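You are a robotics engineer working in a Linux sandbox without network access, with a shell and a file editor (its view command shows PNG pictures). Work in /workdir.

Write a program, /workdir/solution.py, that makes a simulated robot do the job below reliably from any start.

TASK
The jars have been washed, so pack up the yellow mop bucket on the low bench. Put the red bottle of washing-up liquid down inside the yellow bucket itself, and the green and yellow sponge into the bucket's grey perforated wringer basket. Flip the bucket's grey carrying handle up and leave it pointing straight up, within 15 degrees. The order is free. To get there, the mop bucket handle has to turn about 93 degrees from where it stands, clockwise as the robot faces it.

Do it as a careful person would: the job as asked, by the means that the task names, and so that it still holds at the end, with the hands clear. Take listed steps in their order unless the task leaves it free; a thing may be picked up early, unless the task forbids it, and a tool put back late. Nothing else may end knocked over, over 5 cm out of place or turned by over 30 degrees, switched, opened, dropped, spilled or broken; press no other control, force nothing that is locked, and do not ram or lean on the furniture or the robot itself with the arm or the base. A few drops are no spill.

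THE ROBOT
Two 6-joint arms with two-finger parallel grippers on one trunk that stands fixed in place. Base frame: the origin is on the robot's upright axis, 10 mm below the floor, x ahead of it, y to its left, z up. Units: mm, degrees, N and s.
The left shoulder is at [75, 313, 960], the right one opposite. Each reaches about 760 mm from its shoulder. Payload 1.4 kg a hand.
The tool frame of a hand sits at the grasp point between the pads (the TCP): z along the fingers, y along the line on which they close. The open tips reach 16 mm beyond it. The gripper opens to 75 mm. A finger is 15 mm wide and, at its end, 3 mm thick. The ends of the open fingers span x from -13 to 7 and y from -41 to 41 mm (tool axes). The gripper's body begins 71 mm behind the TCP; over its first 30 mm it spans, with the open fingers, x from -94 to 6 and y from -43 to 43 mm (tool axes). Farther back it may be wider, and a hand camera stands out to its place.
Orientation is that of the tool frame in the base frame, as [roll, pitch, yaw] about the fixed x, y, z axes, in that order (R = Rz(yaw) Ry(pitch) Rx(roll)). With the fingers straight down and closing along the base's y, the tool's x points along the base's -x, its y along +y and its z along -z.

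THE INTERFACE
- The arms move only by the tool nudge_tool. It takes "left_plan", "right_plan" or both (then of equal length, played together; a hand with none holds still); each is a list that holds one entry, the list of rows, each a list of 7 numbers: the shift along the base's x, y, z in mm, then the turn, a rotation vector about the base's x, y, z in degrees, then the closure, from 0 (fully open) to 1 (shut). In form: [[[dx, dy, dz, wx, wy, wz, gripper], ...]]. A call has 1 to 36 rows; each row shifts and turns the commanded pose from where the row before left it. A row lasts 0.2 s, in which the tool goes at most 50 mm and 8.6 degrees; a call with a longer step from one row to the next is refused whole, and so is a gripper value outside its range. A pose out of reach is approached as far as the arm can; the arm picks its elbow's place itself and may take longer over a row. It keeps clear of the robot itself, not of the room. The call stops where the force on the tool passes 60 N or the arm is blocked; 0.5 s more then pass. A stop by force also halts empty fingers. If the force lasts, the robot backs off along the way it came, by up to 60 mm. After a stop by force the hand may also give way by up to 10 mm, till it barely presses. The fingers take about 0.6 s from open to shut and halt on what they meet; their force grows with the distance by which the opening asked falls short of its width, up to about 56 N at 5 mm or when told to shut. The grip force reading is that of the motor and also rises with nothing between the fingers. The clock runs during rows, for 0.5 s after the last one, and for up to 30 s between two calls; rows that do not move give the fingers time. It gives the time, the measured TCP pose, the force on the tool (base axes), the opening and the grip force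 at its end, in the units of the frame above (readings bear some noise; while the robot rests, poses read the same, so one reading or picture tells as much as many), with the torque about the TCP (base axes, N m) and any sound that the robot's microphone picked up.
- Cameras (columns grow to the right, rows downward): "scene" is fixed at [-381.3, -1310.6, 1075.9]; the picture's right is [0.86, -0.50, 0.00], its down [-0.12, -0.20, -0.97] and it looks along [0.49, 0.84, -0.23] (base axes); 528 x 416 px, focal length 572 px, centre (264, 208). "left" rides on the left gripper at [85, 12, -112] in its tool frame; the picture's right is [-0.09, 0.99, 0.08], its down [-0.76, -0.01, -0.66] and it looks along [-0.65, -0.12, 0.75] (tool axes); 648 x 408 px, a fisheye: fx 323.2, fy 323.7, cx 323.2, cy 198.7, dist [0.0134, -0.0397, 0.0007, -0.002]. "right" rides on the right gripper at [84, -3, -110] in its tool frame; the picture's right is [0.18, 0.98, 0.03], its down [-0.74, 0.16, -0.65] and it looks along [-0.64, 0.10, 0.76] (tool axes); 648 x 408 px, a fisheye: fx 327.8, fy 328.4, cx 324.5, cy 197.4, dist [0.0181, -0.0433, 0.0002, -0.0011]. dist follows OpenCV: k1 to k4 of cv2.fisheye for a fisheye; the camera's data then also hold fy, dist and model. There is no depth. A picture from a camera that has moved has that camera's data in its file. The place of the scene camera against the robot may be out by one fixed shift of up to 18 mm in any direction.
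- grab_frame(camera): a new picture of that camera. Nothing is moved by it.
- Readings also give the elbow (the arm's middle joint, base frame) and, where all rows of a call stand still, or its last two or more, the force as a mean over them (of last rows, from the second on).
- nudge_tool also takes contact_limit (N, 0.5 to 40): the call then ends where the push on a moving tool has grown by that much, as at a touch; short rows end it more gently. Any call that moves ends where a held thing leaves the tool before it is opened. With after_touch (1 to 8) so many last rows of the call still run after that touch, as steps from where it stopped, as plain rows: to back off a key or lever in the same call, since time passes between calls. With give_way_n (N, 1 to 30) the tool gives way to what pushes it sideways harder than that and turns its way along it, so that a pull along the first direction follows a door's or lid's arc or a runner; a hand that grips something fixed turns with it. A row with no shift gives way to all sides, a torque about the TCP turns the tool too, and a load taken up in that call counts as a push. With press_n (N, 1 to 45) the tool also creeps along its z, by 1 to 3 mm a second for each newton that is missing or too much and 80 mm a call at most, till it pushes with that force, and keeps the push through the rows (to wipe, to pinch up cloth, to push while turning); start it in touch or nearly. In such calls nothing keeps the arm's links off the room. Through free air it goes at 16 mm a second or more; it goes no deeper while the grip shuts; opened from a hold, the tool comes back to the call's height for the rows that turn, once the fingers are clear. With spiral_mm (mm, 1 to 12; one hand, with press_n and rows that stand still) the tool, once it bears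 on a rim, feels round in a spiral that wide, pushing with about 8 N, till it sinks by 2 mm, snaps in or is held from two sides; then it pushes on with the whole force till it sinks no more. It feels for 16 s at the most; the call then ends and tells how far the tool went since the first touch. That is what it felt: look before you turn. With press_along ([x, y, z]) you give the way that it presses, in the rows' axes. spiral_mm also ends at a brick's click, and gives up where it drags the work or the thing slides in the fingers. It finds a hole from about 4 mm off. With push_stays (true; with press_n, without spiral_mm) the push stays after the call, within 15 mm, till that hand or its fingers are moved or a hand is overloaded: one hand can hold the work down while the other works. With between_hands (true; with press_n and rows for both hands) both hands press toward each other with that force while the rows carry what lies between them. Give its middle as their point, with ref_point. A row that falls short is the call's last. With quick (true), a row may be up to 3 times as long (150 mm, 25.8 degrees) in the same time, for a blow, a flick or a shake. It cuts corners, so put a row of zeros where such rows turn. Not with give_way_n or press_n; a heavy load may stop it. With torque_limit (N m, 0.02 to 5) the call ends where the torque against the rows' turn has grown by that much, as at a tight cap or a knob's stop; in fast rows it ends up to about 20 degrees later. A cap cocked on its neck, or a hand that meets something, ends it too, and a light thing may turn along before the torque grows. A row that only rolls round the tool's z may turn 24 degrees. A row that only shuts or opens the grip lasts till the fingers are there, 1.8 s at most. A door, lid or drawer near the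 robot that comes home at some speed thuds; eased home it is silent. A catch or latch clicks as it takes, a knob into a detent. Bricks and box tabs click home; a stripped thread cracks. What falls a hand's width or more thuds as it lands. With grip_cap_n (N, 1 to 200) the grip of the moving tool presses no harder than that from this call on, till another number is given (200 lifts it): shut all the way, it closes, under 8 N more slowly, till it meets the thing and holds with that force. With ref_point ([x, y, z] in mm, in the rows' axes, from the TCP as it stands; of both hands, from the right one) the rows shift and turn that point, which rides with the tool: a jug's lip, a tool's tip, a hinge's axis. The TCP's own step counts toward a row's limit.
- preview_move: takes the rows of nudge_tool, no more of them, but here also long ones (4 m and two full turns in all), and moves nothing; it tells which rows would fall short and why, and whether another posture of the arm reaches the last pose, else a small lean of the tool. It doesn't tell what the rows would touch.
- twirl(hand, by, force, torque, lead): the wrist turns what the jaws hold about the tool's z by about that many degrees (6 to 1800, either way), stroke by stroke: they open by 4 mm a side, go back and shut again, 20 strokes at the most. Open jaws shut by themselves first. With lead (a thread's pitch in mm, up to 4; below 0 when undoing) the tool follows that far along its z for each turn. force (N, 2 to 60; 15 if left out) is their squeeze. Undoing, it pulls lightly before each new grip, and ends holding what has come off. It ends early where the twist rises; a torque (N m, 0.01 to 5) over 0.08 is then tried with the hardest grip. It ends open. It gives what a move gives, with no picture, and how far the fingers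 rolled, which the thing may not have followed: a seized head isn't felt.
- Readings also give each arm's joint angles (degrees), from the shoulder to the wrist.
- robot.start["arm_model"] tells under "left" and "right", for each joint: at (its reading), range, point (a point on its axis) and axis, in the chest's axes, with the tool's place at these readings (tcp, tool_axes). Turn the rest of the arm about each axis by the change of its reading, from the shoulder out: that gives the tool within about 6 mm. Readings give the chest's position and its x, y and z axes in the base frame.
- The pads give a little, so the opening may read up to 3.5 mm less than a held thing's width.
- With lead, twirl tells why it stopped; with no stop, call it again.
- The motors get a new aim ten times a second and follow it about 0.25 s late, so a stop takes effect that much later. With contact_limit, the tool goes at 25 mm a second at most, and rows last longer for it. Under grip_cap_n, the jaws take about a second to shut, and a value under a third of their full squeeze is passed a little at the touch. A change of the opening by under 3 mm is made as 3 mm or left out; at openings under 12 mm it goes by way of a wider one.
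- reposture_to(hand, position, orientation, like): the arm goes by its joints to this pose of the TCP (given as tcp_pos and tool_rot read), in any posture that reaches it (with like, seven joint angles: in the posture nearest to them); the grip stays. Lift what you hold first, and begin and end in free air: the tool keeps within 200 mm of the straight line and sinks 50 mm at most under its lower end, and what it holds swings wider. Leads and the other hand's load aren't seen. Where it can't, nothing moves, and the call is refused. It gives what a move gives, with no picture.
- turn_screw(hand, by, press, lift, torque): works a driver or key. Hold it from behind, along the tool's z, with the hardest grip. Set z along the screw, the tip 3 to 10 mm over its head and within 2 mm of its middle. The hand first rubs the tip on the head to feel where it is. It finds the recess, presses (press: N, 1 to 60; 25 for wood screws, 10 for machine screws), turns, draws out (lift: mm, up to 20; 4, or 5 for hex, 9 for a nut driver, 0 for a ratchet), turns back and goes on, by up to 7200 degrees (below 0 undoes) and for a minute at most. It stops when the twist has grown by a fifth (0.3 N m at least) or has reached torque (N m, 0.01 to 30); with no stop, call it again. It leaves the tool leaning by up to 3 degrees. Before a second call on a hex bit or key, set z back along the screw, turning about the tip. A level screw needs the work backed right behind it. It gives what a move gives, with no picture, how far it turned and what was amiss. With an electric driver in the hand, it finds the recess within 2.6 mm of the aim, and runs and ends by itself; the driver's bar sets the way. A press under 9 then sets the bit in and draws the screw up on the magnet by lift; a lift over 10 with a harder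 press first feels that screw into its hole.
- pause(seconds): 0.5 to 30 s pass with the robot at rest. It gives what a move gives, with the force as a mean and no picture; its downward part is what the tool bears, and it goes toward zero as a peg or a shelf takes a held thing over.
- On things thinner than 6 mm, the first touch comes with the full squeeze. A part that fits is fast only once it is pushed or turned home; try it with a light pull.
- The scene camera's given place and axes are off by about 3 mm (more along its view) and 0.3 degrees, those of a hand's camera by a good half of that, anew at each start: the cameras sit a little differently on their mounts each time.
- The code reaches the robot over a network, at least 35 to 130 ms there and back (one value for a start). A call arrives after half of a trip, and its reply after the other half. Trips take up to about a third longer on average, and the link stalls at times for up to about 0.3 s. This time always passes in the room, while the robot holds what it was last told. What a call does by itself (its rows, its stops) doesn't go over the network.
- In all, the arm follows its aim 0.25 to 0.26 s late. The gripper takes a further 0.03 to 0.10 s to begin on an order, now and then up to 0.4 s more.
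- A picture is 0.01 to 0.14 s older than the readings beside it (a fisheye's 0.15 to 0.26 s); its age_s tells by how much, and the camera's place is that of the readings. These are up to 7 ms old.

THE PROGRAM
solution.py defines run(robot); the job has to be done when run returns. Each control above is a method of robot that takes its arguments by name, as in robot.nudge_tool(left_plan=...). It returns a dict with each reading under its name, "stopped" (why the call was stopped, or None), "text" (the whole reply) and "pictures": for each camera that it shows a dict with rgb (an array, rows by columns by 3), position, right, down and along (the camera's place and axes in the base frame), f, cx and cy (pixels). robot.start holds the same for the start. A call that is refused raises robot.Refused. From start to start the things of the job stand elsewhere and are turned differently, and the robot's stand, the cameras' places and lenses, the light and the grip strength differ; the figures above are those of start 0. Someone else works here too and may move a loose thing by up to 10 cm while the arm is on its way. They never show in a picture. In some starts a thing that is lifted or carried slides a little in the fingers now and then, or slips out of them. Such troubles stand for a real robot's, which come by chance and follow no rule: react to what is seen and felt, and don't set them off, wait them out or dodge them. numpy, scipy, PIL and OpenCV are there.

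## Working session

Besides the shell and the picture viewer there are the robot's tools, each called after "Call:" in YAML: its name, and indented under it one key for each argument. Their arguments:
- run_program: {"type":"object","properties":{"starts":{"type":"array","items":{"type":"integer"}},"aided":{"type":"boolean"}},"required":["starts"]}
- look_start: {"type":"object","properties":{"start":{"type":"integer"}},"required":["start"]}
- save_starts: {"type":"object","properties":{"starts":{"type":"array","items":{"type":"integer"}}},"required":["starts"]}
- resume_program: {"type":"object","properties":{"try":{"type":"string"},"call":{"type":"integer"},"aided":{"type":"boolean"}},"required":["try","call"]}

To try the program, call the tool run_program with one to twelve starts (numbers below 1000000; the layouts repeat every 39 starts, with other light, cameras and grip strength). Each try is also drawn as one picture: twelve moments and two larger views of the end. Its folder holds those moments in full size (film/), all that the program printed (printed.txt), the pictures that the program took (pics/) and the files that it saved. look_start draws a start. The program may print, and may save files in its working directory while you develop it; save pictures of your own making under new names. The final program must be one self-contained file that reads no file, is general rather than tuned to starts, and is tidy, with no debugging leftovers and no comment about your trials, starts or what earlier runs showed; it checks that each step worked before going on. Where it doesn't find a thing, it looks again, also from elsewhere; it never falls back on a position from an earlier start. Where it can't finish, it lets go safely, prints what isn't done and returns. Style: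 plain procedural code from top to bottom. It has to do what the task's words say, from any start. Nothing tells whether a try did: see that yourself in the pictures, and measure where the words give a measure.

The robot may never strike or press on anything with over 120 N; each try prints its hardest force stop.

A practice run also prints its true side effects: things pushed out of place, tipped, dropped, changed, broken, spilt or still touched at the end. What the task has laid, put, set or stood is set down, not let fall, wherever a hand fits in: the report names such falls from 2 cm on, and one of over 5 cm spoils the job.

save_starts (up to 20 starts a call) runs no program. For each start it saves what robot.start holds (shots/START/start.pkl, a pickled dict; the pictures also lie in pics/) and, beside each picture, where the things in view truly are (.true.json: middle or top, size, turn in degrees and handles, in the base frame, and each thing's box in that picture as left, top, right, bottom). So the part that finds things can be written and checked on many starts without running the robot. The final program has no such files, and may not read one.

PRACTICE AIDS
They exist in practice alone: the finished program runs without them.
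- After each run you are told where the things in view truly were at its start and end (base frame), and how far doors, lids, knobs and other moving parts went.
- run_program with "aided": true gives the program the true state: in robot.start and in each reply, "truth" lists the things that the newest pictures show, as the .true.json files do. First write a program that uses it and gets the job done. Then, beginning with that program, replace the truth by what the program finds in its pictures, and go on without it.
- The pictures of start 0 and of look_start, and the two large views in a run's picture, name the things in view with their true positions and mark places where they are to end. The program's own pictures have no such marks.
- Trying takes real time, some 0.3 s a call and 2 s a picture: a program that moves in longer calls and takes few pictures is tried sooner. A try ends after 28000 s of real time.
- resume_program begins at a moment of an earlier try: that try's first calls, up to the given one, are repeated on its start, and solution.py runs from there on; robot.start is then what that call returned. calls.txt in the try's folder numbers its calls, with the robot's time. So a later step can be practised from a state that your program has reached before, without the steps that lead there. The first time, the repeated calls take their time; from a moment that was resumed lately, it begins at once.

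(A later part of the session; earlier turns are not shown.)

```bash
cd /workdir && ls && wc -l src/*.py dev.py && cat src/a_head.py src/b_cam.py
```

```text
A.pkl
D.pkl
D2.pkl
D3.pkl
common.py
dev.py
devlib.py
e1.py
e2.py
e3.py
e4.py
e5.py
e6.py
e7.py
ed.py
f1.py
f2.py
f3.py
f4.py
f5.py
f6.py
f7.py
kin.py
lib.py
mk.sh
mont.py
pics
runs
shots
show.py
solution.py
src
src_v1
start0
summ.py
t1.py
t10.py
t11.py
t12.py
t13.py
t14.py
t15.py
t2.py
t20.py
t21.py
t22.py
t3.py
t4.py
t5.py
t6.py
t7.py
t8.py
t9.py
v
vis0.py
x_move.py
x_plan.py
  124 src/a_head.py
  120 src/b_cam.py
  166 src/c_bucket.py
  103 src/e_room.py
  125 src/f_things.py
  132 src/g_move.py
  175 src/h_plan.py
  299 src/i_steps.py
   82 dev.py
 1326 total
"""Packs the mop bucket: bottle into the bucket, sponge into the wringer basket, handle upright.

Lengths are in mm and angles in degrees; a pose is a 4 x 4 matrix. The dict `w` holds all that is known about
the robot and the room. The bucket's frame lies on the bench under its middle, with x toward the basket.
"""
from contextlib import suppress

import cv2
import numpy as np
from scipy.ndimage import map_coordinates
from scipy.spatial.transform import Rotation

UP = np.array([0.0, 0.0, 1.0])

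# The arms. Joints: azimuth, shoulder, elbow, wrist pitch, wrist yaw, roll.
SIDE = {'left': 1.0, 'right': -1.0}
ARM_BASE = {hand: np.array([60.0, 300.0 * side, 960.0]) for hand, side in SIDE.items()}
SHOULDER, UPPER_ARM, FOREARM, WRIST, TOOL_Z, TOOL_X, ELBOW_BEND = 20.0, 264.0, 252.2, 74.0, 166.5, 44.0, 13.76
JOINT_MIN = np.array([-140.0, -80.0, 20.0, -88.0, 10.0, -118.0])
JOINT_MAX = np.array([140.0, 117.9, 170.0, 88.0, 170.0, 118.0])
STIFFNESS = np.array([80.0, 80.0, 80.0, 10.0, 10.0, 10.0])  # N m / rad
FRICTION = np.array([0.15, 0.85, 0.45, 0.4, 0.3, 0.25])  # how far a joint stays behind its order
PARK = {hand: np.array([35.0 * side, -10, 95, 70, 90, 0]) for hand, side in SIDE.items()}
OPEN = 75.0

# The bucket: half-axes and heights of its rings.
RIM, FOOT, WALL_TOP = (184.5, 135.8, 261.5), (153.7, 112.7, 4.0), (178.0, 131.4, 258.0)
BASKET_X, BASKET_RIM, BASKET_FLOOR = 64.5, (107.5, 107.5, 290.5), (64.0, 64.0, 157.0)
HANDLE, HANDLE_BAR, HINGE_Z, HANDLE_DOWN = (194.5, 143.0, 0.0), (8.7, 4.3), 246.0, 93.0

# The bottle's rings from foot to nozzle, the big jar's radius over its height, and the ways in which the loose
# things can rest: how far they are tipped, and the heights of their middle and of their coloured part.
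BOTTLE = [(36, 22, 0), (39, 24, 20), (35, 23, 90), (38.5, 25, 112), (37.5, 24, 132), (27, 19, 153), (12, 12, 192),
          (15, 15, 192), (15, 15, 211), (8, 8, 225)]
JAR = [0, 80, 170, 240, 300, 345, 385, 420, 444], [115, 150, 175, 182, 172, 148, 152, 145, 122]
CAP, RELEASE = 90.0, {'bottle': 44.0, 'sponge': 70.0}  # the cap over the bottle's middle; openings that let go
RESTS = {'bottle': [(0, 112, 150), (90, 25, 25)], 'sponge': [(0, 16, 30), (90, 30, 30), (180, 15, 5)]}


# ---------------------------------------------------------------- poses and kinematics

def unit(v):
    v = np.asarray(v, float)
    return v / (np.linalg.norm(v, axis=-1, keepdims=True) + 1e-12)


def sin(a):
    return np.sin(np.radians(a))


def cos(a):
    return np.cos(np.radians(a))


def atan2(y, x):
    return np.degrees(np.arctan2(y, x))


def vec(x, y, z):
    return np.stack(np.broadcast_arrays(x, y, z), -1).astype(float)


def pose(axes=np.eye(3), place=(0, 0, 0)):
    place = np.asarray(place, float)
    T = np.zeros(np.broadcast_shapes(axes.shape[:-2], place.shape[:-1]) + (4, 4))
    T[..., :3, :3], T[..., :3, 3], T[..., 3, 3] = axes, place, 1
    return T


def shift(place):
    return pose(place=place)


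def turn(rotvec):
    rotvec = np.array(rotvec, float)
    axes = Rotation.from_rotvec(rotvec.reshape(-1, 3), degrees=True).as_matrix()
    return pose(axes.reshape(rotvec.shape + (3,)))


def turn_between(A, B):
    return Rotation.from_matrix(B[..., :3, :3] @ np.swapaxes(A[..., :3, :3], -1, -2)).as_rotvec(degrees=True)


def inv(T):
    axes = np.swapaxes(T[..., :3, :3], -1, -2)
    return pose(axes, -(axes @ T[..., :3, 3:])[..., 0])


def carry(T, points):
    """Points (n x 3) given in the frame T, in the frame that T is given in."""
    return points @ np.swapaxes(T[..., :3, :3], -1, -2) + T[..., None, :3, 3]


def arm_shape(hand, q):
    """The tool's pose, and the elbow, the wrist's two joints and its motor."""
    out, across = vec(cos(q[..., 0]), sin(q[..., 0]), 0), vec(-sin(q[..., 0]), cos(q[..., 0]), 0)
    shoulder, elbow, pitch, yaw, roll = (q[..., i:i + 1] for i in range(1, 6))
    upper, fore, link, x0 = (sin(a) * out + cos(a) * UP for a in (
        shoulder, shoulder + elbow - ELBOW_BEND, shoulder + elbow + pitch, shoulder + elbow + pitch + 90))
    at_elbow = ARM_BASE[hand] + SHOULDER * out + UPPER_ARM * upper
    at_pitch = at_elbow + FOREARM * fore
    at_yaw = at_pitch + WRIST * link
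    z = sin(yaw) * link + cos(yaw) * across
    x = cos(roll) * x0 + sin(roll) * np.cross(z, x0)
    tool = pose(np.stack([x, np.cross(z, x), z], -1), at_yaw + TOOL_Z * z + TOOL_X * x)
    return tool, (at_elbow, at_pitch, at_yaw, at_yaw - 58 * x0)


def arm_joints(hand, T):
    """Joint angles for a tool pose. Beyond reach the elbow's angle goes on falling, below its range."""
    x, z = T[..., :3, 0], T[..., :3, 2]
    wrist = T[..., :3, 3] - TOOL_Z * z - TOOL_X * x - ARM_BASE[hand]
    azimuth = atan2(wrist[..., 1], wrist[..., 0])
    out, across = vec(cos(azimuth), sin(azimuth), 0), vec(-sin(azimuth), cos(azimuth), 0)
    yaw = np.degrees(np.arccos(np.clip((z * across).sum(-1), -1, 1)))
    link = atan2((z * out).sum(-1), z[..., 2]) % 360
    r, h = (wrist * out).sum(-1) - SHOULDER - WRIST * sin(link), wrist[..., 2] - WRIST * cos(link)
    c = (r * r + h * h - UPPER_ARM ** 2 - FOREARM ** 2) / (2 * UPPER_ARM * FOREARM)
    bend = np.degrees(np.arccos(np.clip(c, -1, 1)))
    shoulder = atan2(r, h) - atan2(FOREARM * sin(bend), UPPER_ARM + FOREARM * cos(bend))
    x0 = vec(cos(link) * cos(azimuth), cos(link) * sin(azimuth), -sin(link))
    roll = atan2((x * np.cross(z, x0)).sum(-1), (x * x0).sum(-1))
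    elbow = bend + ELBOW_BEND
    return np.stack([azimuth, shoulder, elbow - 100 * np.maximum(c - 1, 0), link - shoulder - elbow, yaw, roll], -1)


# ---------------------------------------------------------------- what is truly where
# One Kalman filter holds the bucket's place and turn, the scene camera's error, and for each arm the errors of
# its six joint readings and a shift. Every picture of the bucket improves all of them.

SLOT = {'bucket': np.arange(0, 4), 'scene': np.arange(4, 10), 'left': np.arange(10, 19), 'right': np.arange(19, 28)}
DRIFT = {'scene': np.zeros(6), 'left': np.r_[[0.12] * 3, [0.3] * 3, [0.7] * 3]}
DRIFT['right'] = DRIFT['left']


def first_covariance():
    """Joint errors turn a hand by degrees, yet they largely cancel in the place of its fingertips."""
    cov = np.diag(np.r_[100, 100, 30, 30, [0.3] * 3, [8] * 3, ([2.5] * 6 + [3] * 3) * 2] ** 2.0)
    q = np.array([0.0, 45, 90, 35, 90, 0])
    lever = (arm_shape('left', q + np.eye(6))[0] - arm_shape('left', q)[0])[:, :3, 3] / [4, 7, 4]
    for hand in SIDE:
        joints = np.ix_(SLOT[hand][:6], SLOT[hand][:6])
        cov[joints] = np.linalg.inv(np.linalg.inv(cov[joints]) + lever @ lever.T)
    return cov


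def bucket_pose(state):
    return shift(state[..., :3]) @ turn(vec(0, 0, state[..., 3]))


def read_pose(w, hand):
    axes = Rotation.from_euler('xyz', w['read'][hand + '_tool_rot'], degrees=True).as_matrix()
    return pose(axes, w['read'][hand + '_tcp_pos'])


def true_pose(state, hand, q):
    """Where the tool truly is when its joints read q."""
    error = state[..., SLOT[hand]]
    return shift(error[..., 6:]) @ arm_shape(hand, q + error[..., :6])[0]


def joints_for(w, hand, T):
    """What the joints have to read for the tool to be truly at T, and the degrees they then have to spare."""
    error = w['state'][SLOT[hand]]
    true = arm_joints(hand, shift(-error[6:]) @ T)
    q = true - error[:6]
    return q, np.minimum(np.minimum(q - JOINT_MIN, JOINT_MAX - q).min(-1), true[..., 2] - JOINT_MIN[2])


def joints_now(w, hand):
    return arm_joints(hand, read_pose(w, hand))


def tool_pose(w, hand):
    return true_pose(w['state'], hand, joints_now(w, hand))


# ---------------------------------------------------------------- pictures

def project(view, points):
    """Pixels of points given in the camera's frame."""
    r = np.hypot(points[..., 0], points[..., 1]) + 1e-9
    if view.get('model') == 'fisheye':
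        t = np.minimum(np.arctan2(r, points[..., 2]), 1.45)
        scale = t * np.polyval([*view['dist'][::-1], 1], t * t) / r
    else:
        scale = 1 / np.maximum(points[..., 2], 1)
    return points[..., :2] * scale[..., None] * [view['f'], view.get('fy', view['f'])] + [view['cx'], view['cy']]


def sight(view, pixels):
    """Directions, in the camera's frame, in which pixels look."""
    xy = (np.asarray(pixels, float) - [view['cx'], view['cy']]) / [view['f'], view.get('fy', view['f'])]
    d = np.linalg.norm(xy, axis=-1) + 1e-9
    if view.get('model') == 'fisheye':
        t = np.linspace(0, 1.45, 400)
        return unit(vec(xy[..., 0], xy[..., 1], d / np.tan(np.interp(d, t * np.polyval([*view['dist'][::-1], 1], t * t), t))))
    return unit(vec(xy[..., 0], xy[..., 1], 1))


def sample(image, pixels, order=1):
    return map_coordinates(image, [pixels[..., 1], pixels[..., 0]], order=order)


def outline(view, solids):
    """The pixels covered by convex solids, each given by points in the camera's frame."""
    mask = np.zeros(view['rgb'].shape[:2], np.uint8)
    for points in solids:
        cv2.fillConvexPoly(mask, cv2.convexHull(np.round(project(view, points) * 16).astype(np.int32)), 1, 8, 4)
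    return mask


def make_view(w, camera, picture):
    """A picture with its camera's data, its colour maps and the part of it that the gripper leaves free."""
    view = dict(picture, camera=camera)
    u, _, v = np.linalg.svd(np.column_stack([picture['right'], picture['down'], picture['along']]))
    view['given'] = pose(u @ v, picture['position'])
    free = np.ones(view['rgb'].shape[:2], np.uint8)
    if camera in SIDE:
        view['joints'] = joints_now(w, camera)
        view['mount'] = w['mount'][camera] = inv(read_pose(w, camera)) @ view['given']
        finger = np.array([[-9, -1, 17], [8, -1, 15], [8, 3, 15], [9, -1, -68], [9, 25, -68], [9, 24, -52],
                           [-96, -1, -68], [-96, -1, -55]]) + [0, w['read'][camera + '_width'] / 2, 0]
        body = vec(*np.meshgrid([-60, 9], np.linspace(-62, 62, 7), [-63, -120])).reshape(-1, 3)
        free -= outline(view, [carry(inv(view['mount']), part) for part in (finger, finger * [1, -1, 1], body)])
        rows, columns = np.indices(free.shape)
        free[np.hypot(columns - view['cx'], rows - view['cy']) > 1.02 * view['f']] = 0
    view['free'] = cv2.erode(free, np.ones((7, 7), np.uint8), borderValue=0).astype(np.float32)
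    r, g, b = cv2.split(cv2.GaussianBlur(view['rgb'].astype(np.float32), (0, 0), 0.6))
    yellow = np.minimum(r, 1.3 * g) - b - 2 * np.maximum(0, g - 1.15 * r) - np.maximum(0, r - 1.5 * g)
    view['yellow'] = np.clip(yellow / (np.maximum(r, g) + 12) / 0.6, 0, 1)
    view['chroma'] = (r ** 1.5 + g ** 1.5) / 2 - b ** 1.5
    r, g, b = cv2.split(cv2.GaussianBlur(view['rgb'].astype(np.float32), (0, 0), 1.0))
    view['bottle'] = (r - np.maximum(g, b)) / (r + 30)
    view['sponge'] = (g - np.maximum(r, 0.35 * r + 0.65 * b)) / (g + 20)
    view['light'] = np.log(r + g + b + 20)
    return view


def camera_pose(state, view):
    if view['camera'] in SIDE:
        return true_pose(state, view['camera'], view['joints']) @ view['mount']
    error = state[..., SLOT['scene']]
    return shift(error[..., 3:]) @ view['given'] @ turn(error[..., :3])
```

```bash
cd /workdir && cat src/g_move.py src/h_plan.py
```

```text
# ---------------------------------------------------------------- moving an arm
# A step that goes wrong raises RuntimeError; run() then frees the hand, looks again and has another go.

def grab(robot, w, camera):
    return make_view(w, camera, robot.grab_frame(camera=camera)['pictures'][camera])


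def look(robot, w, camera):
    """A new picture. It also updates the filter, and finds the bucket again if that has been moved."""
    view = grab(robot, w, camera)
    if track_bucket(w, view) is False:
        others = [grab(robot, w, name) for name in (SIDE if camera == 'scene' else ['scene'])]
        if not any(track_bucket(w, other) for other in others):
            search_bucket(w, [view, *others])
    return view


def sag(w, hand, q):
    """The degrees by which the joints give for each newton that the held thing weighs."""
    heights = (arm_shape(hand, q[..., None, :] + 0.1 * np.eye(7, 6))[0] @ w['held'])[..., 2, 3] / 1000
    return np.degrees((heights[..., 6:] - heights[..., :6]) / np.radians(0.1) / STIFFNESS)


def arm_at_rest(w, hand):
    """An arm's orders: the commanded pose, the joint readings meant by it, and its allowances."""
    return {'aim': read_pose(w, hand), 'goal': joints_now(w, hand), 'lead': np.zeros(6), 'trim': np.zeros(6), 'weight': 0}


def send(robot, w, hand, aims, **options):
    """Plays commanded poses as rows. If they are cut short, the arm is given a known commanded pose again."""
    arm, read = w[hand], w['read']
    aims = np.array([arm['aim'], *aims])
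    rows = np.c_[np.diff(aims[:, :3, 3], axis=0), turn_between(aims[:-1], aims[1:]), [arm['grip']] * (len(aims) - 1)]
    for i in range(0, len(rows), 36):
        read.update(robot.nudge_tool(**{hand + '_plan': [rows[i:i + 36].tolist()]}, **options))
        arm['aim'] = aims[min(i + 36, len(rows))]
        if read['stopped'] or 'out of reach' in read['text']:
            why = read['stopped'] or 'a pose is out of reach'
            arm.update(arm_at_rest(w, hand))
            read.update(robot.reposture_to(hand=hand, position=read[hand + '_tcp_pos'], orientation=read[hand + '_tool_rot'],
                                           like=read[hand + '_joint angles']))
            raise RuntimeError(why)


def follow(robot, w, hand, goals, speed, weight=None):
    """Takes the joints through these readings, easing in and out, with orders that allow for friction and load."""
    arm = w[hand]
    orders = [arm_joints(hand, arm['aim'])]
    fine = np.vstack([np.linspace(a, b, 13)[1:] for a, b in zip([arm['goal'], *goals], goals)])
    for q, load in zip(fine, np.linspace(arm['weight'], arm['weight'] if weight is None else weight, len(fine))):
        step = q - arm['goal']
        arm.update(lead=np.clip(arm['lead'] + 2 * step, -FRICTION, FRICTION), goal=q, weight=load,
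                   trim=arm['trim'] * np.exp(-abs(step).max() / 4))
        orders.append(q + arm['lead'] + arm['trim'] - (load * sag(w, hand, q) if load else 0))
    orders = np.clip(orders, JOINT_MIN - [0, 0, 4, 0, 0, 0], JOINT_MAX)
    poses = arm_shape(hand, orders)[0]
    steps = np.maximum(np.linalg.norm(np.diff(poses[:, :3, 3], axis=0), axis=1),
                       5 * np.linalg.norm(turn_between(poses[:-1], poses[1:]), axis=1))
    way = np.r_[0, np.cumsum(steps + 1e-6)]
    eased = way[-1] * (1 - cos(np.linspace(0, 180, int(8 * way[-1] / speed) + 3)[1:])) / 2
    send(robot, w, hand, arm_shape(hand, np.column_stack([np.interp(eased, way, joint) for joint in orders.T]))[0])


def reachable(w, hand, T):
    """The joint readings for a pose, or as near to it as the arm reaches."""
    return np.clip(joints_for(w, hand, T)[0], JOINT_MIN - [0, 0, 3, 0, 0, 0], JOINT_MAX)


def slide(robot, w, hand, T, speed=90, weight=None):
    """Moves the tool straight to a pose."""
    start, s = true_pose(w['state'], hand, w[hand]['goal']), np.linspace(0, 1, 9)[1:, None]
    line = pose((turn(s * turn_between(start, T)) @ start)[:, :3, :3], start[:3, 3] + s * (T - start)[:3, 3])
    follow(robot, w, hand, reachable(w, hand, line), speed, weight)


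def lag(w, hand):
    """How far the tool is from where it was sent."""
    return (read_pose(w, hand) - arm_shape(hand, w[hand]['goal'])[0])[:3, 3]


def settle(robot, w, hand):
    """In free air, trims the orders till the tool is where it was sent."""
    arm = w[hand]
    for _ in range(3):
        if np.linalg.norm(lag(w, hand)) < 2.5:
            break
        arm['trim'] = np.clip(arm['trim'] + arm['goal'] - joints_now(w, hand), -2.5, 2.5)
        follow(robot, w, hand, [arm['goal']], 60)


def set_grip(robot, w, hand, width, force=200):
    """Orders an opening. A soft thing that gives way can be reported as lost, so the readings have to tell."""
    if w[hand]['grip'] != 1 - width / OPEN:
        w[hand]['grip'] = 1 - width / OPEN
        with suppress(RuntimeError):
            send(robot, w, hand, [w[hand]['aim']], grip_cap_n=force)


def holds(w, hand):
    return w['read'][hand + '_width'] > 8 and w['read'][hand + '_grasp_force'] > 0.8


def travel(robot, w, hand, goal, carried=None):
    """Takes the joints to a goal through free air, by a detour if something is in the way."""
    start, width = w[hand]['goal'], w['read'][hand + '_width']

    def least_gap(q):
        T = true_pose(w['state'], hand, q)
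        least = room(w, hand, T, width, skip=carried)[1].min(-1)
        if carried:
            points, radii = thing_balls(carried)
            least = np.minimum(least, (gaps(w, carry(T @ w['held'], points), skip=carried) - radii).min(-1))
        return least, T[..., :3, 3]

    end_gaps, ends = least_gap(np.array([start, goal]))

    def cost(via):
        q = np.concatenate([np.linspace(a, b, 9)[1:] for a, b in ((start, via[:, :6]), (via[:, :6], via[:, 6:]), (via[:, 6:], goal))])
        least, tips = least_gap(q)
        wanted = (end_gaps[:, None, None] - 3 + 0.25 * np.linalg.norm(tips[:, :, None] - ends, axis=-1)).min(-1)
        strides = np.diff(q, axis=0, prepend=np.broadcast_to(start, q[:1].shape)) * [1, 1, 0.8, 0.5, 0.4, 0.25]
        return lack(least, np.minimum(wanted, 45)).sum((0, 1)), np.sqrt((strides ** 2).sum((0, 2)))

    via = np.linspace(start, goal, 4)[1:3]
    if cost(via.reshape(1, 12))[0][0] > 0:
        low, high = (np.clip(via + side * np.array([25, 55, 45, 45, 25, 30]), JOINT_MIN + 5, JOINT_MAX - 5).ravel() for side in (-1, 1))
        via = optimise(lambda p: sum(cost(p)), low, high, 40, 48)[0].reshape(2, 6)
        if cost(via.reshape(1, 12))[0][0] > 60:
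            raise RuntimeError('the arm has no free way')
    follow(robot, w, hand, [*via, goal], 200)


# ---------------------------------------------------------------- choosing poses
# Each planner lets `optimise` judge many candidates p at once, by the reach and the room that they leave.

def bearing(hand, point):
    return atan2(point[..., 1] - ARM_BASE[hand][1], point[..., 0] - ARM_BASE[hand][0])


def span(hand, point):
    return np.hypot(*(point - ARM_BASE[hand])[:2])


def nearest_hand(point):
    return min(SIDE, key=lambda hand: span(hand, point))


def attitude(heading, lean, slope, roll):
    """A tool that points down, and is then rolled, leant sideways and sloped toward a heading."""
    return (turn(vec(0, 0, heading)) @ turn(vec(0, -slope, 0)) @ turn(vec(lean, 0, 0)) @ turn(vec(0, 0, -roll))
            @ np.diag([-1.0, 1, -1, 1]))


def rising(T, slant, heights):
    """Poses on a way up from T."""
    return shift(np.reshape(heights, (-1, 1, 1)) * vec(slant[:, 0], slant[:, 1], 1)) @ T


def plan_view(w, hand, target, distance, roll=0):
    """Joint readings at which the hand's camera looks down on a point, as steeply as the arm allows."""
    def cost(q):
        T = true_pose(w['state'], hand, q)
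        ray = target - (T @ w['mount'][hand])[:, :3, 3]
        astray = np.linalg.norm(unit(ray) - T[:, :3, :3] @ [-sin(22), 0, cos(22)], axis=1)
        misses = np.array([30 * astray, (np.linalg.norm(ray, axis=1) - distance) / 20, (q[:, 4] - 90) / 8, (q[:, 5] - roll) / 10])
        return (misses ** 2).sum(0) + 100 * unit(ray)[:, 2] + 3 * lack(room(w, hand, T, OPEN)[1].min((0, 2)), 50)

    azimuth = np.clip(bearing(hand, target) * SIDE[hand], -35, 90) * SIDE[hand]
    return optimise(cost, [azimuth - 25, -10, 26, -60, 50, -100], [azimuth + 25, 110, 150, 82, 130, 100], 60, 48)[0]


def plan_push(w, hand, spot, push):
    """A pose with the shut fingertips at a spot, from which they alone touch anything during a push; and its cost."""
    def poses(p):
        return shift(spot) @ attitude(bearing(hand, spot), *p.T) @ shift([0, 0, -12])

    def cost(p):
        T = poses(p)
        spare, arm = room(w, hand, np.array([T, *(shift(h * UP - 15 * unit(push)) @ T for h in (0, 50, 110))]), 0)
        end_spare, end = room(w, hand, shift(push) @ T, 0, skip='bottle')
        least = np.minimum(arm[[0, 1, 3], ..., 16:].min((0, 1, 3)), end[3].min(-1))
        return (((p / [30, 30, 60]) ** 2).sum(1) + 3 * lack(np.minimum(spare[0], end_spare), 1) + 2 * lack(least, 18)
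                + lack(arm[2, ..., 30:].min((0, 2)), 15))

    p, least_cost = optimise(cost, [-50, -30, -115], [50, 70, 115], 30, 48)
    return poses(p[None])[0], least_cost


def bottle_places(w, hand, held, p):
    """Ways out from the bottle standing in the bucket, their cost, and by how much they lack room."""
    middle = carry(bucket_pose(w['state']), vec(p[:, 0], p[:, 1], 119))
    ahead = inv(held)[..., :3, 2] - inv(held)[..., :3, 0]
    heading = bearing(hand, middle) + p[:, 2] - atan2(ahead[..., 1], ahead[..., 0])
    way = rising(shift(middle) @ turn(vec(0, 0, heading)) @ inv(held), p[:, 3:], [0, 20, 45, 80, 130, 210, 320])
    spare, arm = room(w, hand, way, RELEASE['bottle'], skip='bottle')
    points, radii = thing_balls('bottle')
    bottle = gaps(w, carry(way @ held, points))[:2] - radii
    least = np.minimum(arm[:2].min((0, 1, 3)), bottle.min((0, 1, 3)) - 3)
    fault = lack(least, 9) + lack(spare.min(0), 4) + lack(arm[3].min((0, 2)), 20)
    return way, lack(least, 25) + 3 * fault + 5 * (p[:, 3:] ** 2).sum(1), fault


def sponge_places(w, hand, held, p):
    """Ways out from the sponge with its low end on the basket's floor, their cost, and by how much they lack room."""
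    floor = carry(bucket_pose(w['state']), vec([BASKET_X], 0, BASKET_FLOOR[2] + 3))
    T = attitude(bearing(hand, floor), p[:, 3], p[:, 4], p[:, 5])
    points, radii = thing_balls('sponge')
    turned = carry(T @ held, points)
    offset = p[:, :3] - np.c_[turned.mean(1)[:, :2], (turned[..., 2] - radii).min(1)]
    x, y, z = np.moveaxis(turned + offset[:, None], -1, 0)
    way = rising(shift(floor + offset) @ T, p[:, 6:], [0, 15, 35, 60, 85, 115, 165])
    spare, arm = room(w, hand, way, RELEASE['sponge'])
    inside = (BASKET_FLOOR[0] + 0.33 * z - np.hypot(x, y) - radii).min(1)
    entry = (gaps(w, carry(way[2:] @ held, points))[:2] - radii).min((0, 1, 3))
    least = np.minimum(arm[:2].min((0, 1, 3)), np.minimum(inside + 6, entry + 3))
    fault = lack(least, 9) + lack(spare.min(0), 2) + lack(arm[3].min((0, 2)), 20)
    cost = 0.3 * lack(least, 16) + 10 * fault + 0.85 * p[:, 2] + 0.15 * z.mean(1) + 2 * (p[:, 6:] ** 2).sum(1)
    return way, cost, fault + 0.4 * lack(8, p[:, 2])


def bottle_grasps(w, hand, p):
    """Pinches of the standing bottle's cap, and their cost."""
    cap = carry(w['bottle'], vec([0], 0, CAP))
    return shift(cap) @ attitude(bearing(hand, cap) + p[:, 0], 0, p[:, 1], 0), (p[:, 0] / 60) ** 2


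def sponge_top(w):
    """A level frame on top of the sponge, with x along it."""
    sponge = w['sponge']
    return shift(sponge[:3, 3] + abs(sponge[2, :3]) @ [45, 30, 15] * UP) @ turn(atan2(sponge[1, 0], sponge[0, 0]) * UP)


def sponge_grasps(w, hand, p):
    """Pinches across the sponge, from either end, and their cost: deep, square and central ones hold best."""
    end, along, depth, lean, skew, slope = p.T
    T = (sponge_top(w) @ turn(vec(0, 0, 180 * (end > 0))) @ shift(vec(along, 0, -depth)) @ turn(vec(lean, 0, 0))
         @ attitude(skew, 0, slope, 0))
    return T, 1.5 * lack(depth, 12) + (lean / 6) ** 2 + (skew / 4) ** 2 + (along / 16) ** 2


GRASPS = {'bottle': (bottle_grasps, [-110, -25], [110, 50]),
          'sponge': (sponge_grasps, [-1, -28, 7, -12, -10, -45], [1, 28, 14, 12, 10, 55])}
PLACES = {'bottle': (bottle_places, [-140, -75, -130, -0.3, -0.3], [-75, 75, 130, 0.3, 0.3]),
          'sponge': (sponge_places, [-45, -45, 0, -50, -20, -118, -0.6, -0.6], [45, 45, 45, 50, 75, 118, 0.6, 0.6])}


def plan_grasp(w, hand, name):
    """The grasp that best suits both picking a thing up and putting it in, and by how much each lacks room."""
    (grasps, low, high), (places, place_low, place_high) = GRASPS[name], PLACES[name]

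    def judge(p):
        T, cost = grasps(w, hand, p[:, :len(low)])
        spare, arm = room(w, hand, np.array([T, T @ shift([0, 0, -50]), shift(70 * UP) @ T]), OPEN, skip=name)
        fault = (lack(spare.min(0), 2) + lack(arm[2].min((0, 2)), 3) + lack(arm[2, ..., 30:].min((0, 2)), 12)
                 + lack(arm[:2].min((0, 1, 3)), 10) + lack(arm[3].min((0, 2)), 20))
        comfort = 0.1 * lack(arm[[0, 1, 3]].min((0, 1, 3)), 50) + 0.1 * lack(spare.min(0), 15)
        _, place_cost, place_fault = places(w, hand, inv(T) @ w[name], p[:, len(low):])
        return cost + 12 * fault + comfort + place_cost, T, fault, place_fault

    found = []
    for quarter in np.ndindex(2, 2):
        bounds = np.array([low + place_low, high + place_high])
        bounds[quarter, [0, 1]] = bounds[:, :2].mean(0)
        found.append(optimise(lambda p: judge(p)[0], *bounds, 7 * bounds.shape[1], 60))
    return [part[0] for part in judge(min(found, key=lambda entry: entry[1])[0][None])[1:]]


def plan_place(w, hand, name):
    """The way out, in the bucket's frame, from where the held thing is best put down, and its lack of room."""
    places, low, high = PLACES[name]
    p, _ = optimise(lambda p: places(w, hand, w['held'], p)[1], low, high, 80, 150)
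    way, _, fault = places(w, hand, w['held'], p[None])
    return inv(bucket_pose(w['state'])) @ way[:, 0], fault[0]


def handle_stroke(w, hand, p, angles):
    """Poses in which the edge of the shut fingers bears on the handle at these angles; also how steeply that edge
    meets it, and the way outward from the bow. p holds the spot on the bow, the tool's attitude and its change."""
    frames, face = bucket_pose(w['state']) @ handle_frame(angles), np.sign(w['handle'])
    spot = carry(frames, ring(np.add(HANDLE, [HANDLE_BAR[0], HANDLE_BAR[0], -face * HANDLE_BAR[1]]), p[:, 0] - 90))
    out = unit(vec(sin(p[:, 0]) / HANDLE[0], -cos(p[:, 0]) / HANDLE[1], 0)) @ np.swapaxes(frames[:, :3, :3], 1, 2)
    lift = face * frames[:, None, :3, 2]
    progress = np.clip(1 - abs(angles) / 75, 0, 1)[:, None, None]
    T = attitude(bearing(hand, spot), *np.moveaxis(p[:, 1:4] + progress * p[:, 4:], -1, 0))
    middles = carry(T, np.array([[7.0, 7, 0], [7, -7, 0], [-17, 5, 0], [-17, -5, 0]]))
    edges = middles - carry(T, np.array([[6.0, 3, 15], [6, -3, 15], [-8, 3, 16], [-8, -3, 16]]))
    normal = np.cross(np.cross(out, lift), edges.mean(2))
    first = (middles * normal[:, :, None]).sum(-1).argmax(-1)[..., None, None]
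    middle, edge = (np.take_along_axis(points, first, 2)[:, :, 0] for points in (middles, edges))
    return shift(spot - middle) @ T, atan2((edge * lift).sum(-1), (edge * out).sum(-1)), out


def plan_handle(w, hand):
    """The cost and the p of the best stroke that wedges under the handle and swings it upright."""
    angles = w['handle'] * np.array([1, 1, 0.8, 0.55, 0.3, 0])

    def cost(p):
        T, ramp, out = handle_stroke(w, hand, p, angles)
        T[0] = shift(30 * out[0]) @ T[0]
        spare, arm = room(w, hand, T, 0, angles[:, None])
        return (abs(ramp[0] - 10 - 0.62 * abs(angles[0])) + lack(30, abs(ramp[-1] - 10)) + 5 * lack(spare.min(0), 5)
                + 2 * lack(np.minimum(arm[0], arm[1] + 3)[..., 16:].min((0, 2)), 12) + 2 * lack(arm[2:].min((0, 1, 3)), 30)
                + ((p / [20, 300, 300, 80, 20, 20, 20]) ** 2).sum(1))

    return optimise(cost, [-62, -70, -30, -115, -50, -50, -50], [62, 70, 80, 115, 50, 50, 50])[::-1]
```

```bash
cd /workdir && cat src/i_steps.py
```

```text
# ---------------------------------------------------------------- the steps of the job

def inspect(robot, w, hand, target, distance):
    """Parks the other arm and looks down on a point with this one."""
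    other = next(name for name in SIDE if name != hand)
    if not np.allclose(w[other]['goal'], PARK[other]):
        travel(robot, w, other, PARK[other])
    travel(robot, w, hand, plan_view(w, hand, target, distance))
    set_grip(robot, w, hand, OPEN)
    return look(robot, w, hand)


def calibrate(robot, w, hand):
    """Looks at the bucket with the wrist turned either way, which tells the joints' errors apart."""
    for roll, distance in ((-80, 480), (80, 400)):
        travel(robot, w, hand, plan_view(w, hand, w['state'][:3] + 200 * UP, distance, roll))
        look(robot, w, hand)


def bucket_stays(robot, w, hand):
    before = bucket_pose(w['state'])
    for camera in (hand, 'scene'):
        look(robot, w, camera)
    return np.linalg.norm(carry(bucket_pose(w['state']) - before, vec([-120, 120], 0, 0)), axis=1).max() < 15


def find_bucket(robot, w, views):
    """Finds the bucket in the views, or else in new ones from high up on either side."""
    for azimuth in (-35, 0, -60, 30):
        if search_bucket(w, views):
            return True
        for hand, side in SIDE.items():
            follow(robot, w, hand, [np.array([azimuth * side, 0, 85, 75, 90, 0])], 150)
        views[:] = [grab(robot, w, camera) for camera in ('scene', *SIDE)]
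    return search_bucket(w, views)


def beside_bucket(w, left, ahead=0):
    away = unit(w['state'][:3] * [1, 1, 0])
    return w['state'][:3] + left * np.cross(UP, away) + ahead * away


def find_thing(robot, w, name):
    """Looks for a thing on the bench, where it last was and then all round the bucket. Gives the hand to take it."""
    side = 1 if name == 'bottle' else -1
    for left, ahead in ((None, None), (280, 0), (0, -200), (-280, 0), (200, 220), (-200, 220), (420, -150)):
        if left is not None:
            spot = beside_bucket(w, side * left, ahead)
            seen = spot_thing(w, inspect(robot, w, nearest_hand(spot), spot, 660), name)
            seen = spot_thing(w, look(robot, w, 'scene'), name) if seen is None else seen
        else:
            seen = w[name]
        for _ in range(3):
            if seen is None:
                break
            w[name], spot = seen, seen[:3, 3] + (name == 'bottle') * 60 * seen[:3, 2]
            hand = nearest_hand(spot)
            seen = spot_thing(w, inspect(robot, w, hand, spot, 290), name)
            if seen is not None and np.linalg.norm((seen - w[name])[:3, 3]) < 40:
                w[name] = seen
                return hand
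    raise RuntimeError(f'the {name} is not to be seen on the bench')


def push(robot, w, hand, spot, stroke):
    """Sets the shut fingertips down at a spot, moves them by a stroke, and lifts them away."""
    T, cost = plan_push(w, hand, spot, stroke)
    if cost > 60:
        raise RuntimeError('there is no room for a push')
    back = shift(-15 * unit(stroke))
    set_grip(robot, w, hand, 0)
    travel(robot, w, hand, reachable(w, hand, shift(110 * UP) @ back @ T))
    if not bucket_stays(robot, w, hand):
        raise RuntimeError('the bucket has been moved')
    for goal, speed in ((shift(25 * UP) @ back, 90), (pose(), 60), (shift(stroke), 35), (shift(stroke + 25 * UP) @ back, 40)):
        slide(robot, w, hand, goal @ T, speed)
    slide(robot, w, hand, shift(90 * UP) @ tool_pose(w, hand))


def draw_sponge(robot, w, hand):
    """Wipes the sponge toward the arm by its near corner, which also swings it in line."""
    spot = min(carry(sponge_top(w), vec([-32, -32, 32, 32], [-18, 18, -18, 18], -6)), key=lambda point: span(hand, point))
    push(robot, w, hand, spot, 75 * unit((ARM_BASE[hand] - spot) * [1, 1, 0]))


def slide_bucket(robot, w, spot, distance):
    """Pushes the bucket lengthwise from a spot in its own frame, and sees how far it went."""
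    before = bucket_pose(w['state'])
    spot = carry(before, spot[None])[0]
    hand = nearest_hand(spot)
    inspect(robot, w, hand, before[:3, 3] + 200 * UP, 420)
    push(robot, w, hand, spot, distance * before[:3, 0])
    inspect(robot, w, hand, before[:3, 3] + 200 * UP, 420)
    w['drawn'] += (w['state'][:3] - before[:3, 3]) @ before[:3, 0]


def draw_bucket_near(robot, w, hand, name, fault):
    """Draws the bucket lengthwise toward the arm, if that makes the room which the arm lacks. Tells if it did."""
    bucket, best = bucket_pose(w['state']), (min(fault - 1, 6), 0)
    end = np.sign((ARM_BASE[hand] - bucket[:3, 3]) @ bucket[:3, 0])
    for distance in (30, 50, 70, 90, 110):
        if best[0] > 1 and abs(w['drawn'] + end * distance) <= 125:
            nearer = dict(w, state=w['state'] + np.r_[end * distance * bucket[:3, 0], np.zeros(25)])
            best = min(best, (sum(plan_grasp(nearer, hand, name)[1:]), distance))
    if best[1]:
        slide_bucket(robot, w, vec(BASKET_X + 58 if end > 0 else -154, 0, 200), end * (best[1] + 30))
    return best[1] > 0


def push_bucket_back(robot, w):
    """Pushes the bucket, low on its wall so that it does not tip, back by as much as it was drawn near."""
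    end = np.sign(w['drawn'])
    slide_bucket(robot, w, vec(end * 190, 0, 120), -w['drawn'] - end * 35)
    return abs(w['drawn']) < 20


def pick_up(robot, w, hand, name, grasp):
    """Takes a last look from close by, grips the thing, lifts it and weighs it."""
    travel(robot, w, hand, reachable(w, hand, grasp @ shift([0, 0, -50])))
    view = look(robot, w, hand)
    seen = refit_thing(w, view, name, w[name], [30, 30, 25, 0, 0, 25])
    if seen is None:
        raise RuntimeError(f'the {name} is no longer where it was')
    moved, line = (seen - w[name])[:3, 3], unit((grasp - camera_pose(w['state'], view))[:3, 3])
    across = shift(moved - (1 if name == 'bottle' else 0.5) * (moved @ line) * line)
    if np.linalg.norm(across[:3, 3]) > 20:
        raise RuntimeError(f'the {name} is no longer where it was')
    grasp, w[name] = across @ grasp, across @ w[name]
    slide(robot, w, hand, grasp, 70)
    settle(robot, w, hand)
    if np.linalg.norm(lag(w, hand)) < 9:
        set_grip(robot, w, hand, 0 if name == 'bottle' else 22 + 29 * abs(w[name][2, 2]))
    if not holds(w, hand):
        set_grip(robot, w, hand, OPEN)
        slide(robot, w, hand, grasp @ shift([0, 0, -50]))
        raise RuntimeError(f'the fingers did not get round the {name}')
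    w['held'], w['holding'] = inv(tool_pose(w, hand)) @ w[name], (hand, name)
    slide(robot, w, hand, shift(40 * UP) @ grasp, 70, 9.0 * (name == 'bottle'))
    if name == 'bottle':
        give = sag(w, hand, w[hand]['goal']) / FRICTION
        extra = (joints_now(w, hand) - w[hand]['goal']) / FRICTION @ give / (give @ give)
        follow(robot, w, hand, [w[hand]['goal']], 60, np.clip(9.0 + extra, 0, 15))


def set_down(robot, w, hand, name, T):
    """Lowers the held thing onto what is under T, lets that take its weight, and opens the fingers."""
    slide(robot, w, hand, shift(-4 * UP) @ T, 35)
    for _ in range(1 + (name == 'bottle')):
        w[hand]['trim'] = np.zeros(6)
        follow(robot, w, hand, [joints_now(w, hand)], 60, 0.0)
    w['holding'], w[name] = None, tool_pose(w, hand) @ w['held']
    set_grip(robot, w, hand, RELEASE[name])


def put_in(robot, w, hand, name):
    """Carries the held thing over the bucket and lowers it in stages, backing out if anything has changed."""
    for _ in range(4):
        way, fault = plan_place(w, hand, name)
        if fault > 8:
            break
        travel(robot, w, hand, reachable(w, hand, bucket_pose(w['state']) @ way[-1]), name)
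        for stage in (5, 3, 1):
            if not holds(w, hand):
                raise RuntimeError(f'the {name} has slipped out')
            if not bucket_stays(robot, w, hand):
                break
            settle(robot, w, hand)
            slide(robot, w, hand, bucket_pose(w['state']) @ way[stage])
            if np.linalg.norm(lag(w, hand)) > 22:
                break
        else:
            settle(robot, w, hand)
            set_down(robot, w, hand, name, bucket_pose(w['state']) @ way[0])
            look(robot, w, hand)
            follow(robot, w, hand, reachable(w, hand, bucket_pose(w['state']) @ way[1:6]), 70)
            return
        rise(robot, w, hand)
    raise RuntimeError(f'the {name} does not go in')


def rise(robot, w, hand):
    """Lifts a hand that is over the bucket straight out of it, with what it holds."""
    T = tool_pose(w, hand)
    x, y, z = (inv(bucket_pose(w['state'])) @ T)[:3, 3]
    clear = {None: 335, 'sponge': 385, 'bottle': 525}[w['holding'] and w['holding'][1]]
    if ellipse_gap(x, y, *RIM[:2]) < 0 and z < clear:
        slide(robot, w, hand, shift((clear - z) * UP) @ T, 70)


def is_packed(robot, w, hand, name):
    """Tells if the thing shows inside the basket (the sponge) or inside the bucket itself (the bottle)."""
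    spot = np.array([BASKET_X, 0, 185] if name == 'sponge' else [-105, 0, 160])
    for distance in (330, 430):
        view = inspect(robot, w, hand, carry(bucket_pose(w['state']), spot[None])[0], distance)
        in_camera, around = inv(camera_pose(w['state'], view)) @ bucket_pose(w['state']), np.arange(0, 360, 10)
        basket, bucket = (outline(view, [carry(in_camera, rim)]) for rim in (ring(BASKET_RIM, around, BASKET_X), ring(WALL_TOP, around)))
        opening = basket if name == 'sponge' else bucket * (1 - basket)
        area = max([sample(opening, patch, 0).sum() for patch in patches(view, name)], default=0) * (distance / view['f']) ** 2
        if area > 500:
            return True
    return False


def pack(robot, w, name):
    """One go at getting a thing to its place, or at bringing it or the bucket within reach."""
    if w['handled'].get(name) and is_packed(robot, w, w['handled'].pop(name), name):
        return True
    hand = find_thing(robot, w, name)
    grasp, pick_fault, place_fault = plan_grasp(w, hand, name)
    if name == 'sponge' and pick_fault > 1 and span(hand, w[name][:3, 3]) > 460:
        draw_sponge(robot, w, hand)
    elif pick_fault > 10:
        raise RuntimeError(f'the {name} is out of reach')
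    elif place_fault < 2 or not draw_bucket_near(robot, w, hand, name, pick_fault + place_fault):
        pick_up(robot, w, hand, name, grasp)
        w['handled'][name] = hand
        put_in(robot, w, hand, name)
    return False


def raise_handle(robot, w):
    """One stroke that swings the handle upright. Tells if it then stands so."""
    (cost, p), hand = min(((plan_handle(w, hand), hand) for hand in SIDE), key=lambda entry: entry[0][0])

    def touching(angles, off):
        T, _, out = handle_stroke(w, hand, p[None], np.array(angles, float))
        return shift(off * out[:, 0]) @ T[:, 0]

    face = np.sign(w['handle'])
    start = np.clip(w['handle'] + 10 * face, -HANDLE_DOWN, HANDLE_DOWN)
    inspect(robot, w, hand, w['state'][:3] + 250 * UP, 400)
    set_grip(robot, w, hand, 0)
    travel(robot, w, hand, reachable(w, hand, shift(40 * UP) @ touching([start], 35)[0]))
    if not bucket_stays(robot, w, hand):
        raise RuntimeError('the bucket has been moved')
    slide(robot, w, hand, touching([start], 25)[0])
    settle(robot, w, hand)
    follow(robot, w, hand, reachable(w, hand, touching(np.linspace(start, 0, 16), -8)), 35)
    follow(robot, w, hand, reachable(w, hand, np.r_[touching([10 * face], -8), touching([15 * face], 45)]), 60)
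    w['handle'] = 0.0
    views = [inspect(robot, w, hand, w['state'][:3] + 330 * UP, 420), look(robot, w, 'scene')]
    w['handle'], clarity = spot_handle(w, views)
    return abs(w['handle']) <= 7


def free_hands(robot, w):
    """After a mishap: lifts the hands out of the bucket, and puts what is still held back where it came from."""
    if w['holding'] and not holds(w, w['holding'][0]):
        w['holding'] = None
    for hand in SIDE:
        rise(robot, w, hand)
    if w['holding']:
        hand, name = w['holding']
        T = w[name] @ inv(w['held'])
        travel(robot, w, hand, reachable(w, hand, shift(40 * UP) @ T), name)
        set_down(robot, w, hand, name, T)
        slide(robot, w, hand, T @ shift([0, 0, -60]))
    return True


def attempt(robot, w, step, times, *arguments):
    """Repeats a step till it tells that it is done."""
    for _ in range(times):
        try:
            if free_hands(robot, w) and step(robot, w, *arguments):
                return True
        except (RuntimeError, robot.Refused) as mishap:
            print(f'Trying again: {mishap}')
    return False


def run(robot):
    w = {'read': dict(robot.start), 'mount': {}, 'state': np.r_[500, 0, 385, np.zeros(25)], 'cov': first_covariance(),
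         'handle': HANDLE_DOWN, 'jar': None, 'bottle': None, 'sponge': None, 'held': pose(), 'holding': None,
         'handled': {}, 'drawn': 0.0}
    for hand in SIDE:
        w[hand] = dict(arm_at_rest(w, hand), grip=0.0)
    views = [make_view(w, camera, picture) for camera, picture in robot.start['pictures'].items()]
    if not find_bucket(robot, w, views):
        print('Nothing is done: the mop bucket is not to be seen.')
        return
    for hand, name in (('left', 'bottle'), ('right', 'sponge')):
        views.append(inspect(robot, w, hand, beside_bucket(w, 280 * SIDE[hand]), 680))
        w['jar'] = spot_jar(w, views)
        calibrate(robot, w, hand)
        w[name] = spot_thing(w, views[-1], name)
    basket_is_far = bucket_pose(w['state'])[:2, 0] @ unit(w['state'][:2]) > 0.2
    done = {}
    for name in ('sponge', 'bottle') if basket_is_far else ('bottle', 'sponge'):
        done[name] = attempt(robot, w, pack, 6, name)
        if abs(w['drawn']) > 20:
            done['bucket back'] = attempt(robot, w, push_bucket_back, 3)
    done['handle'] = attempt(robot, w, raise_handle, 5)
    attempt(robot, w, free_hands, 2)
    for hand in SIDE:
        travel(robot, w, hand, PARK[hand])
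    print(done)
```

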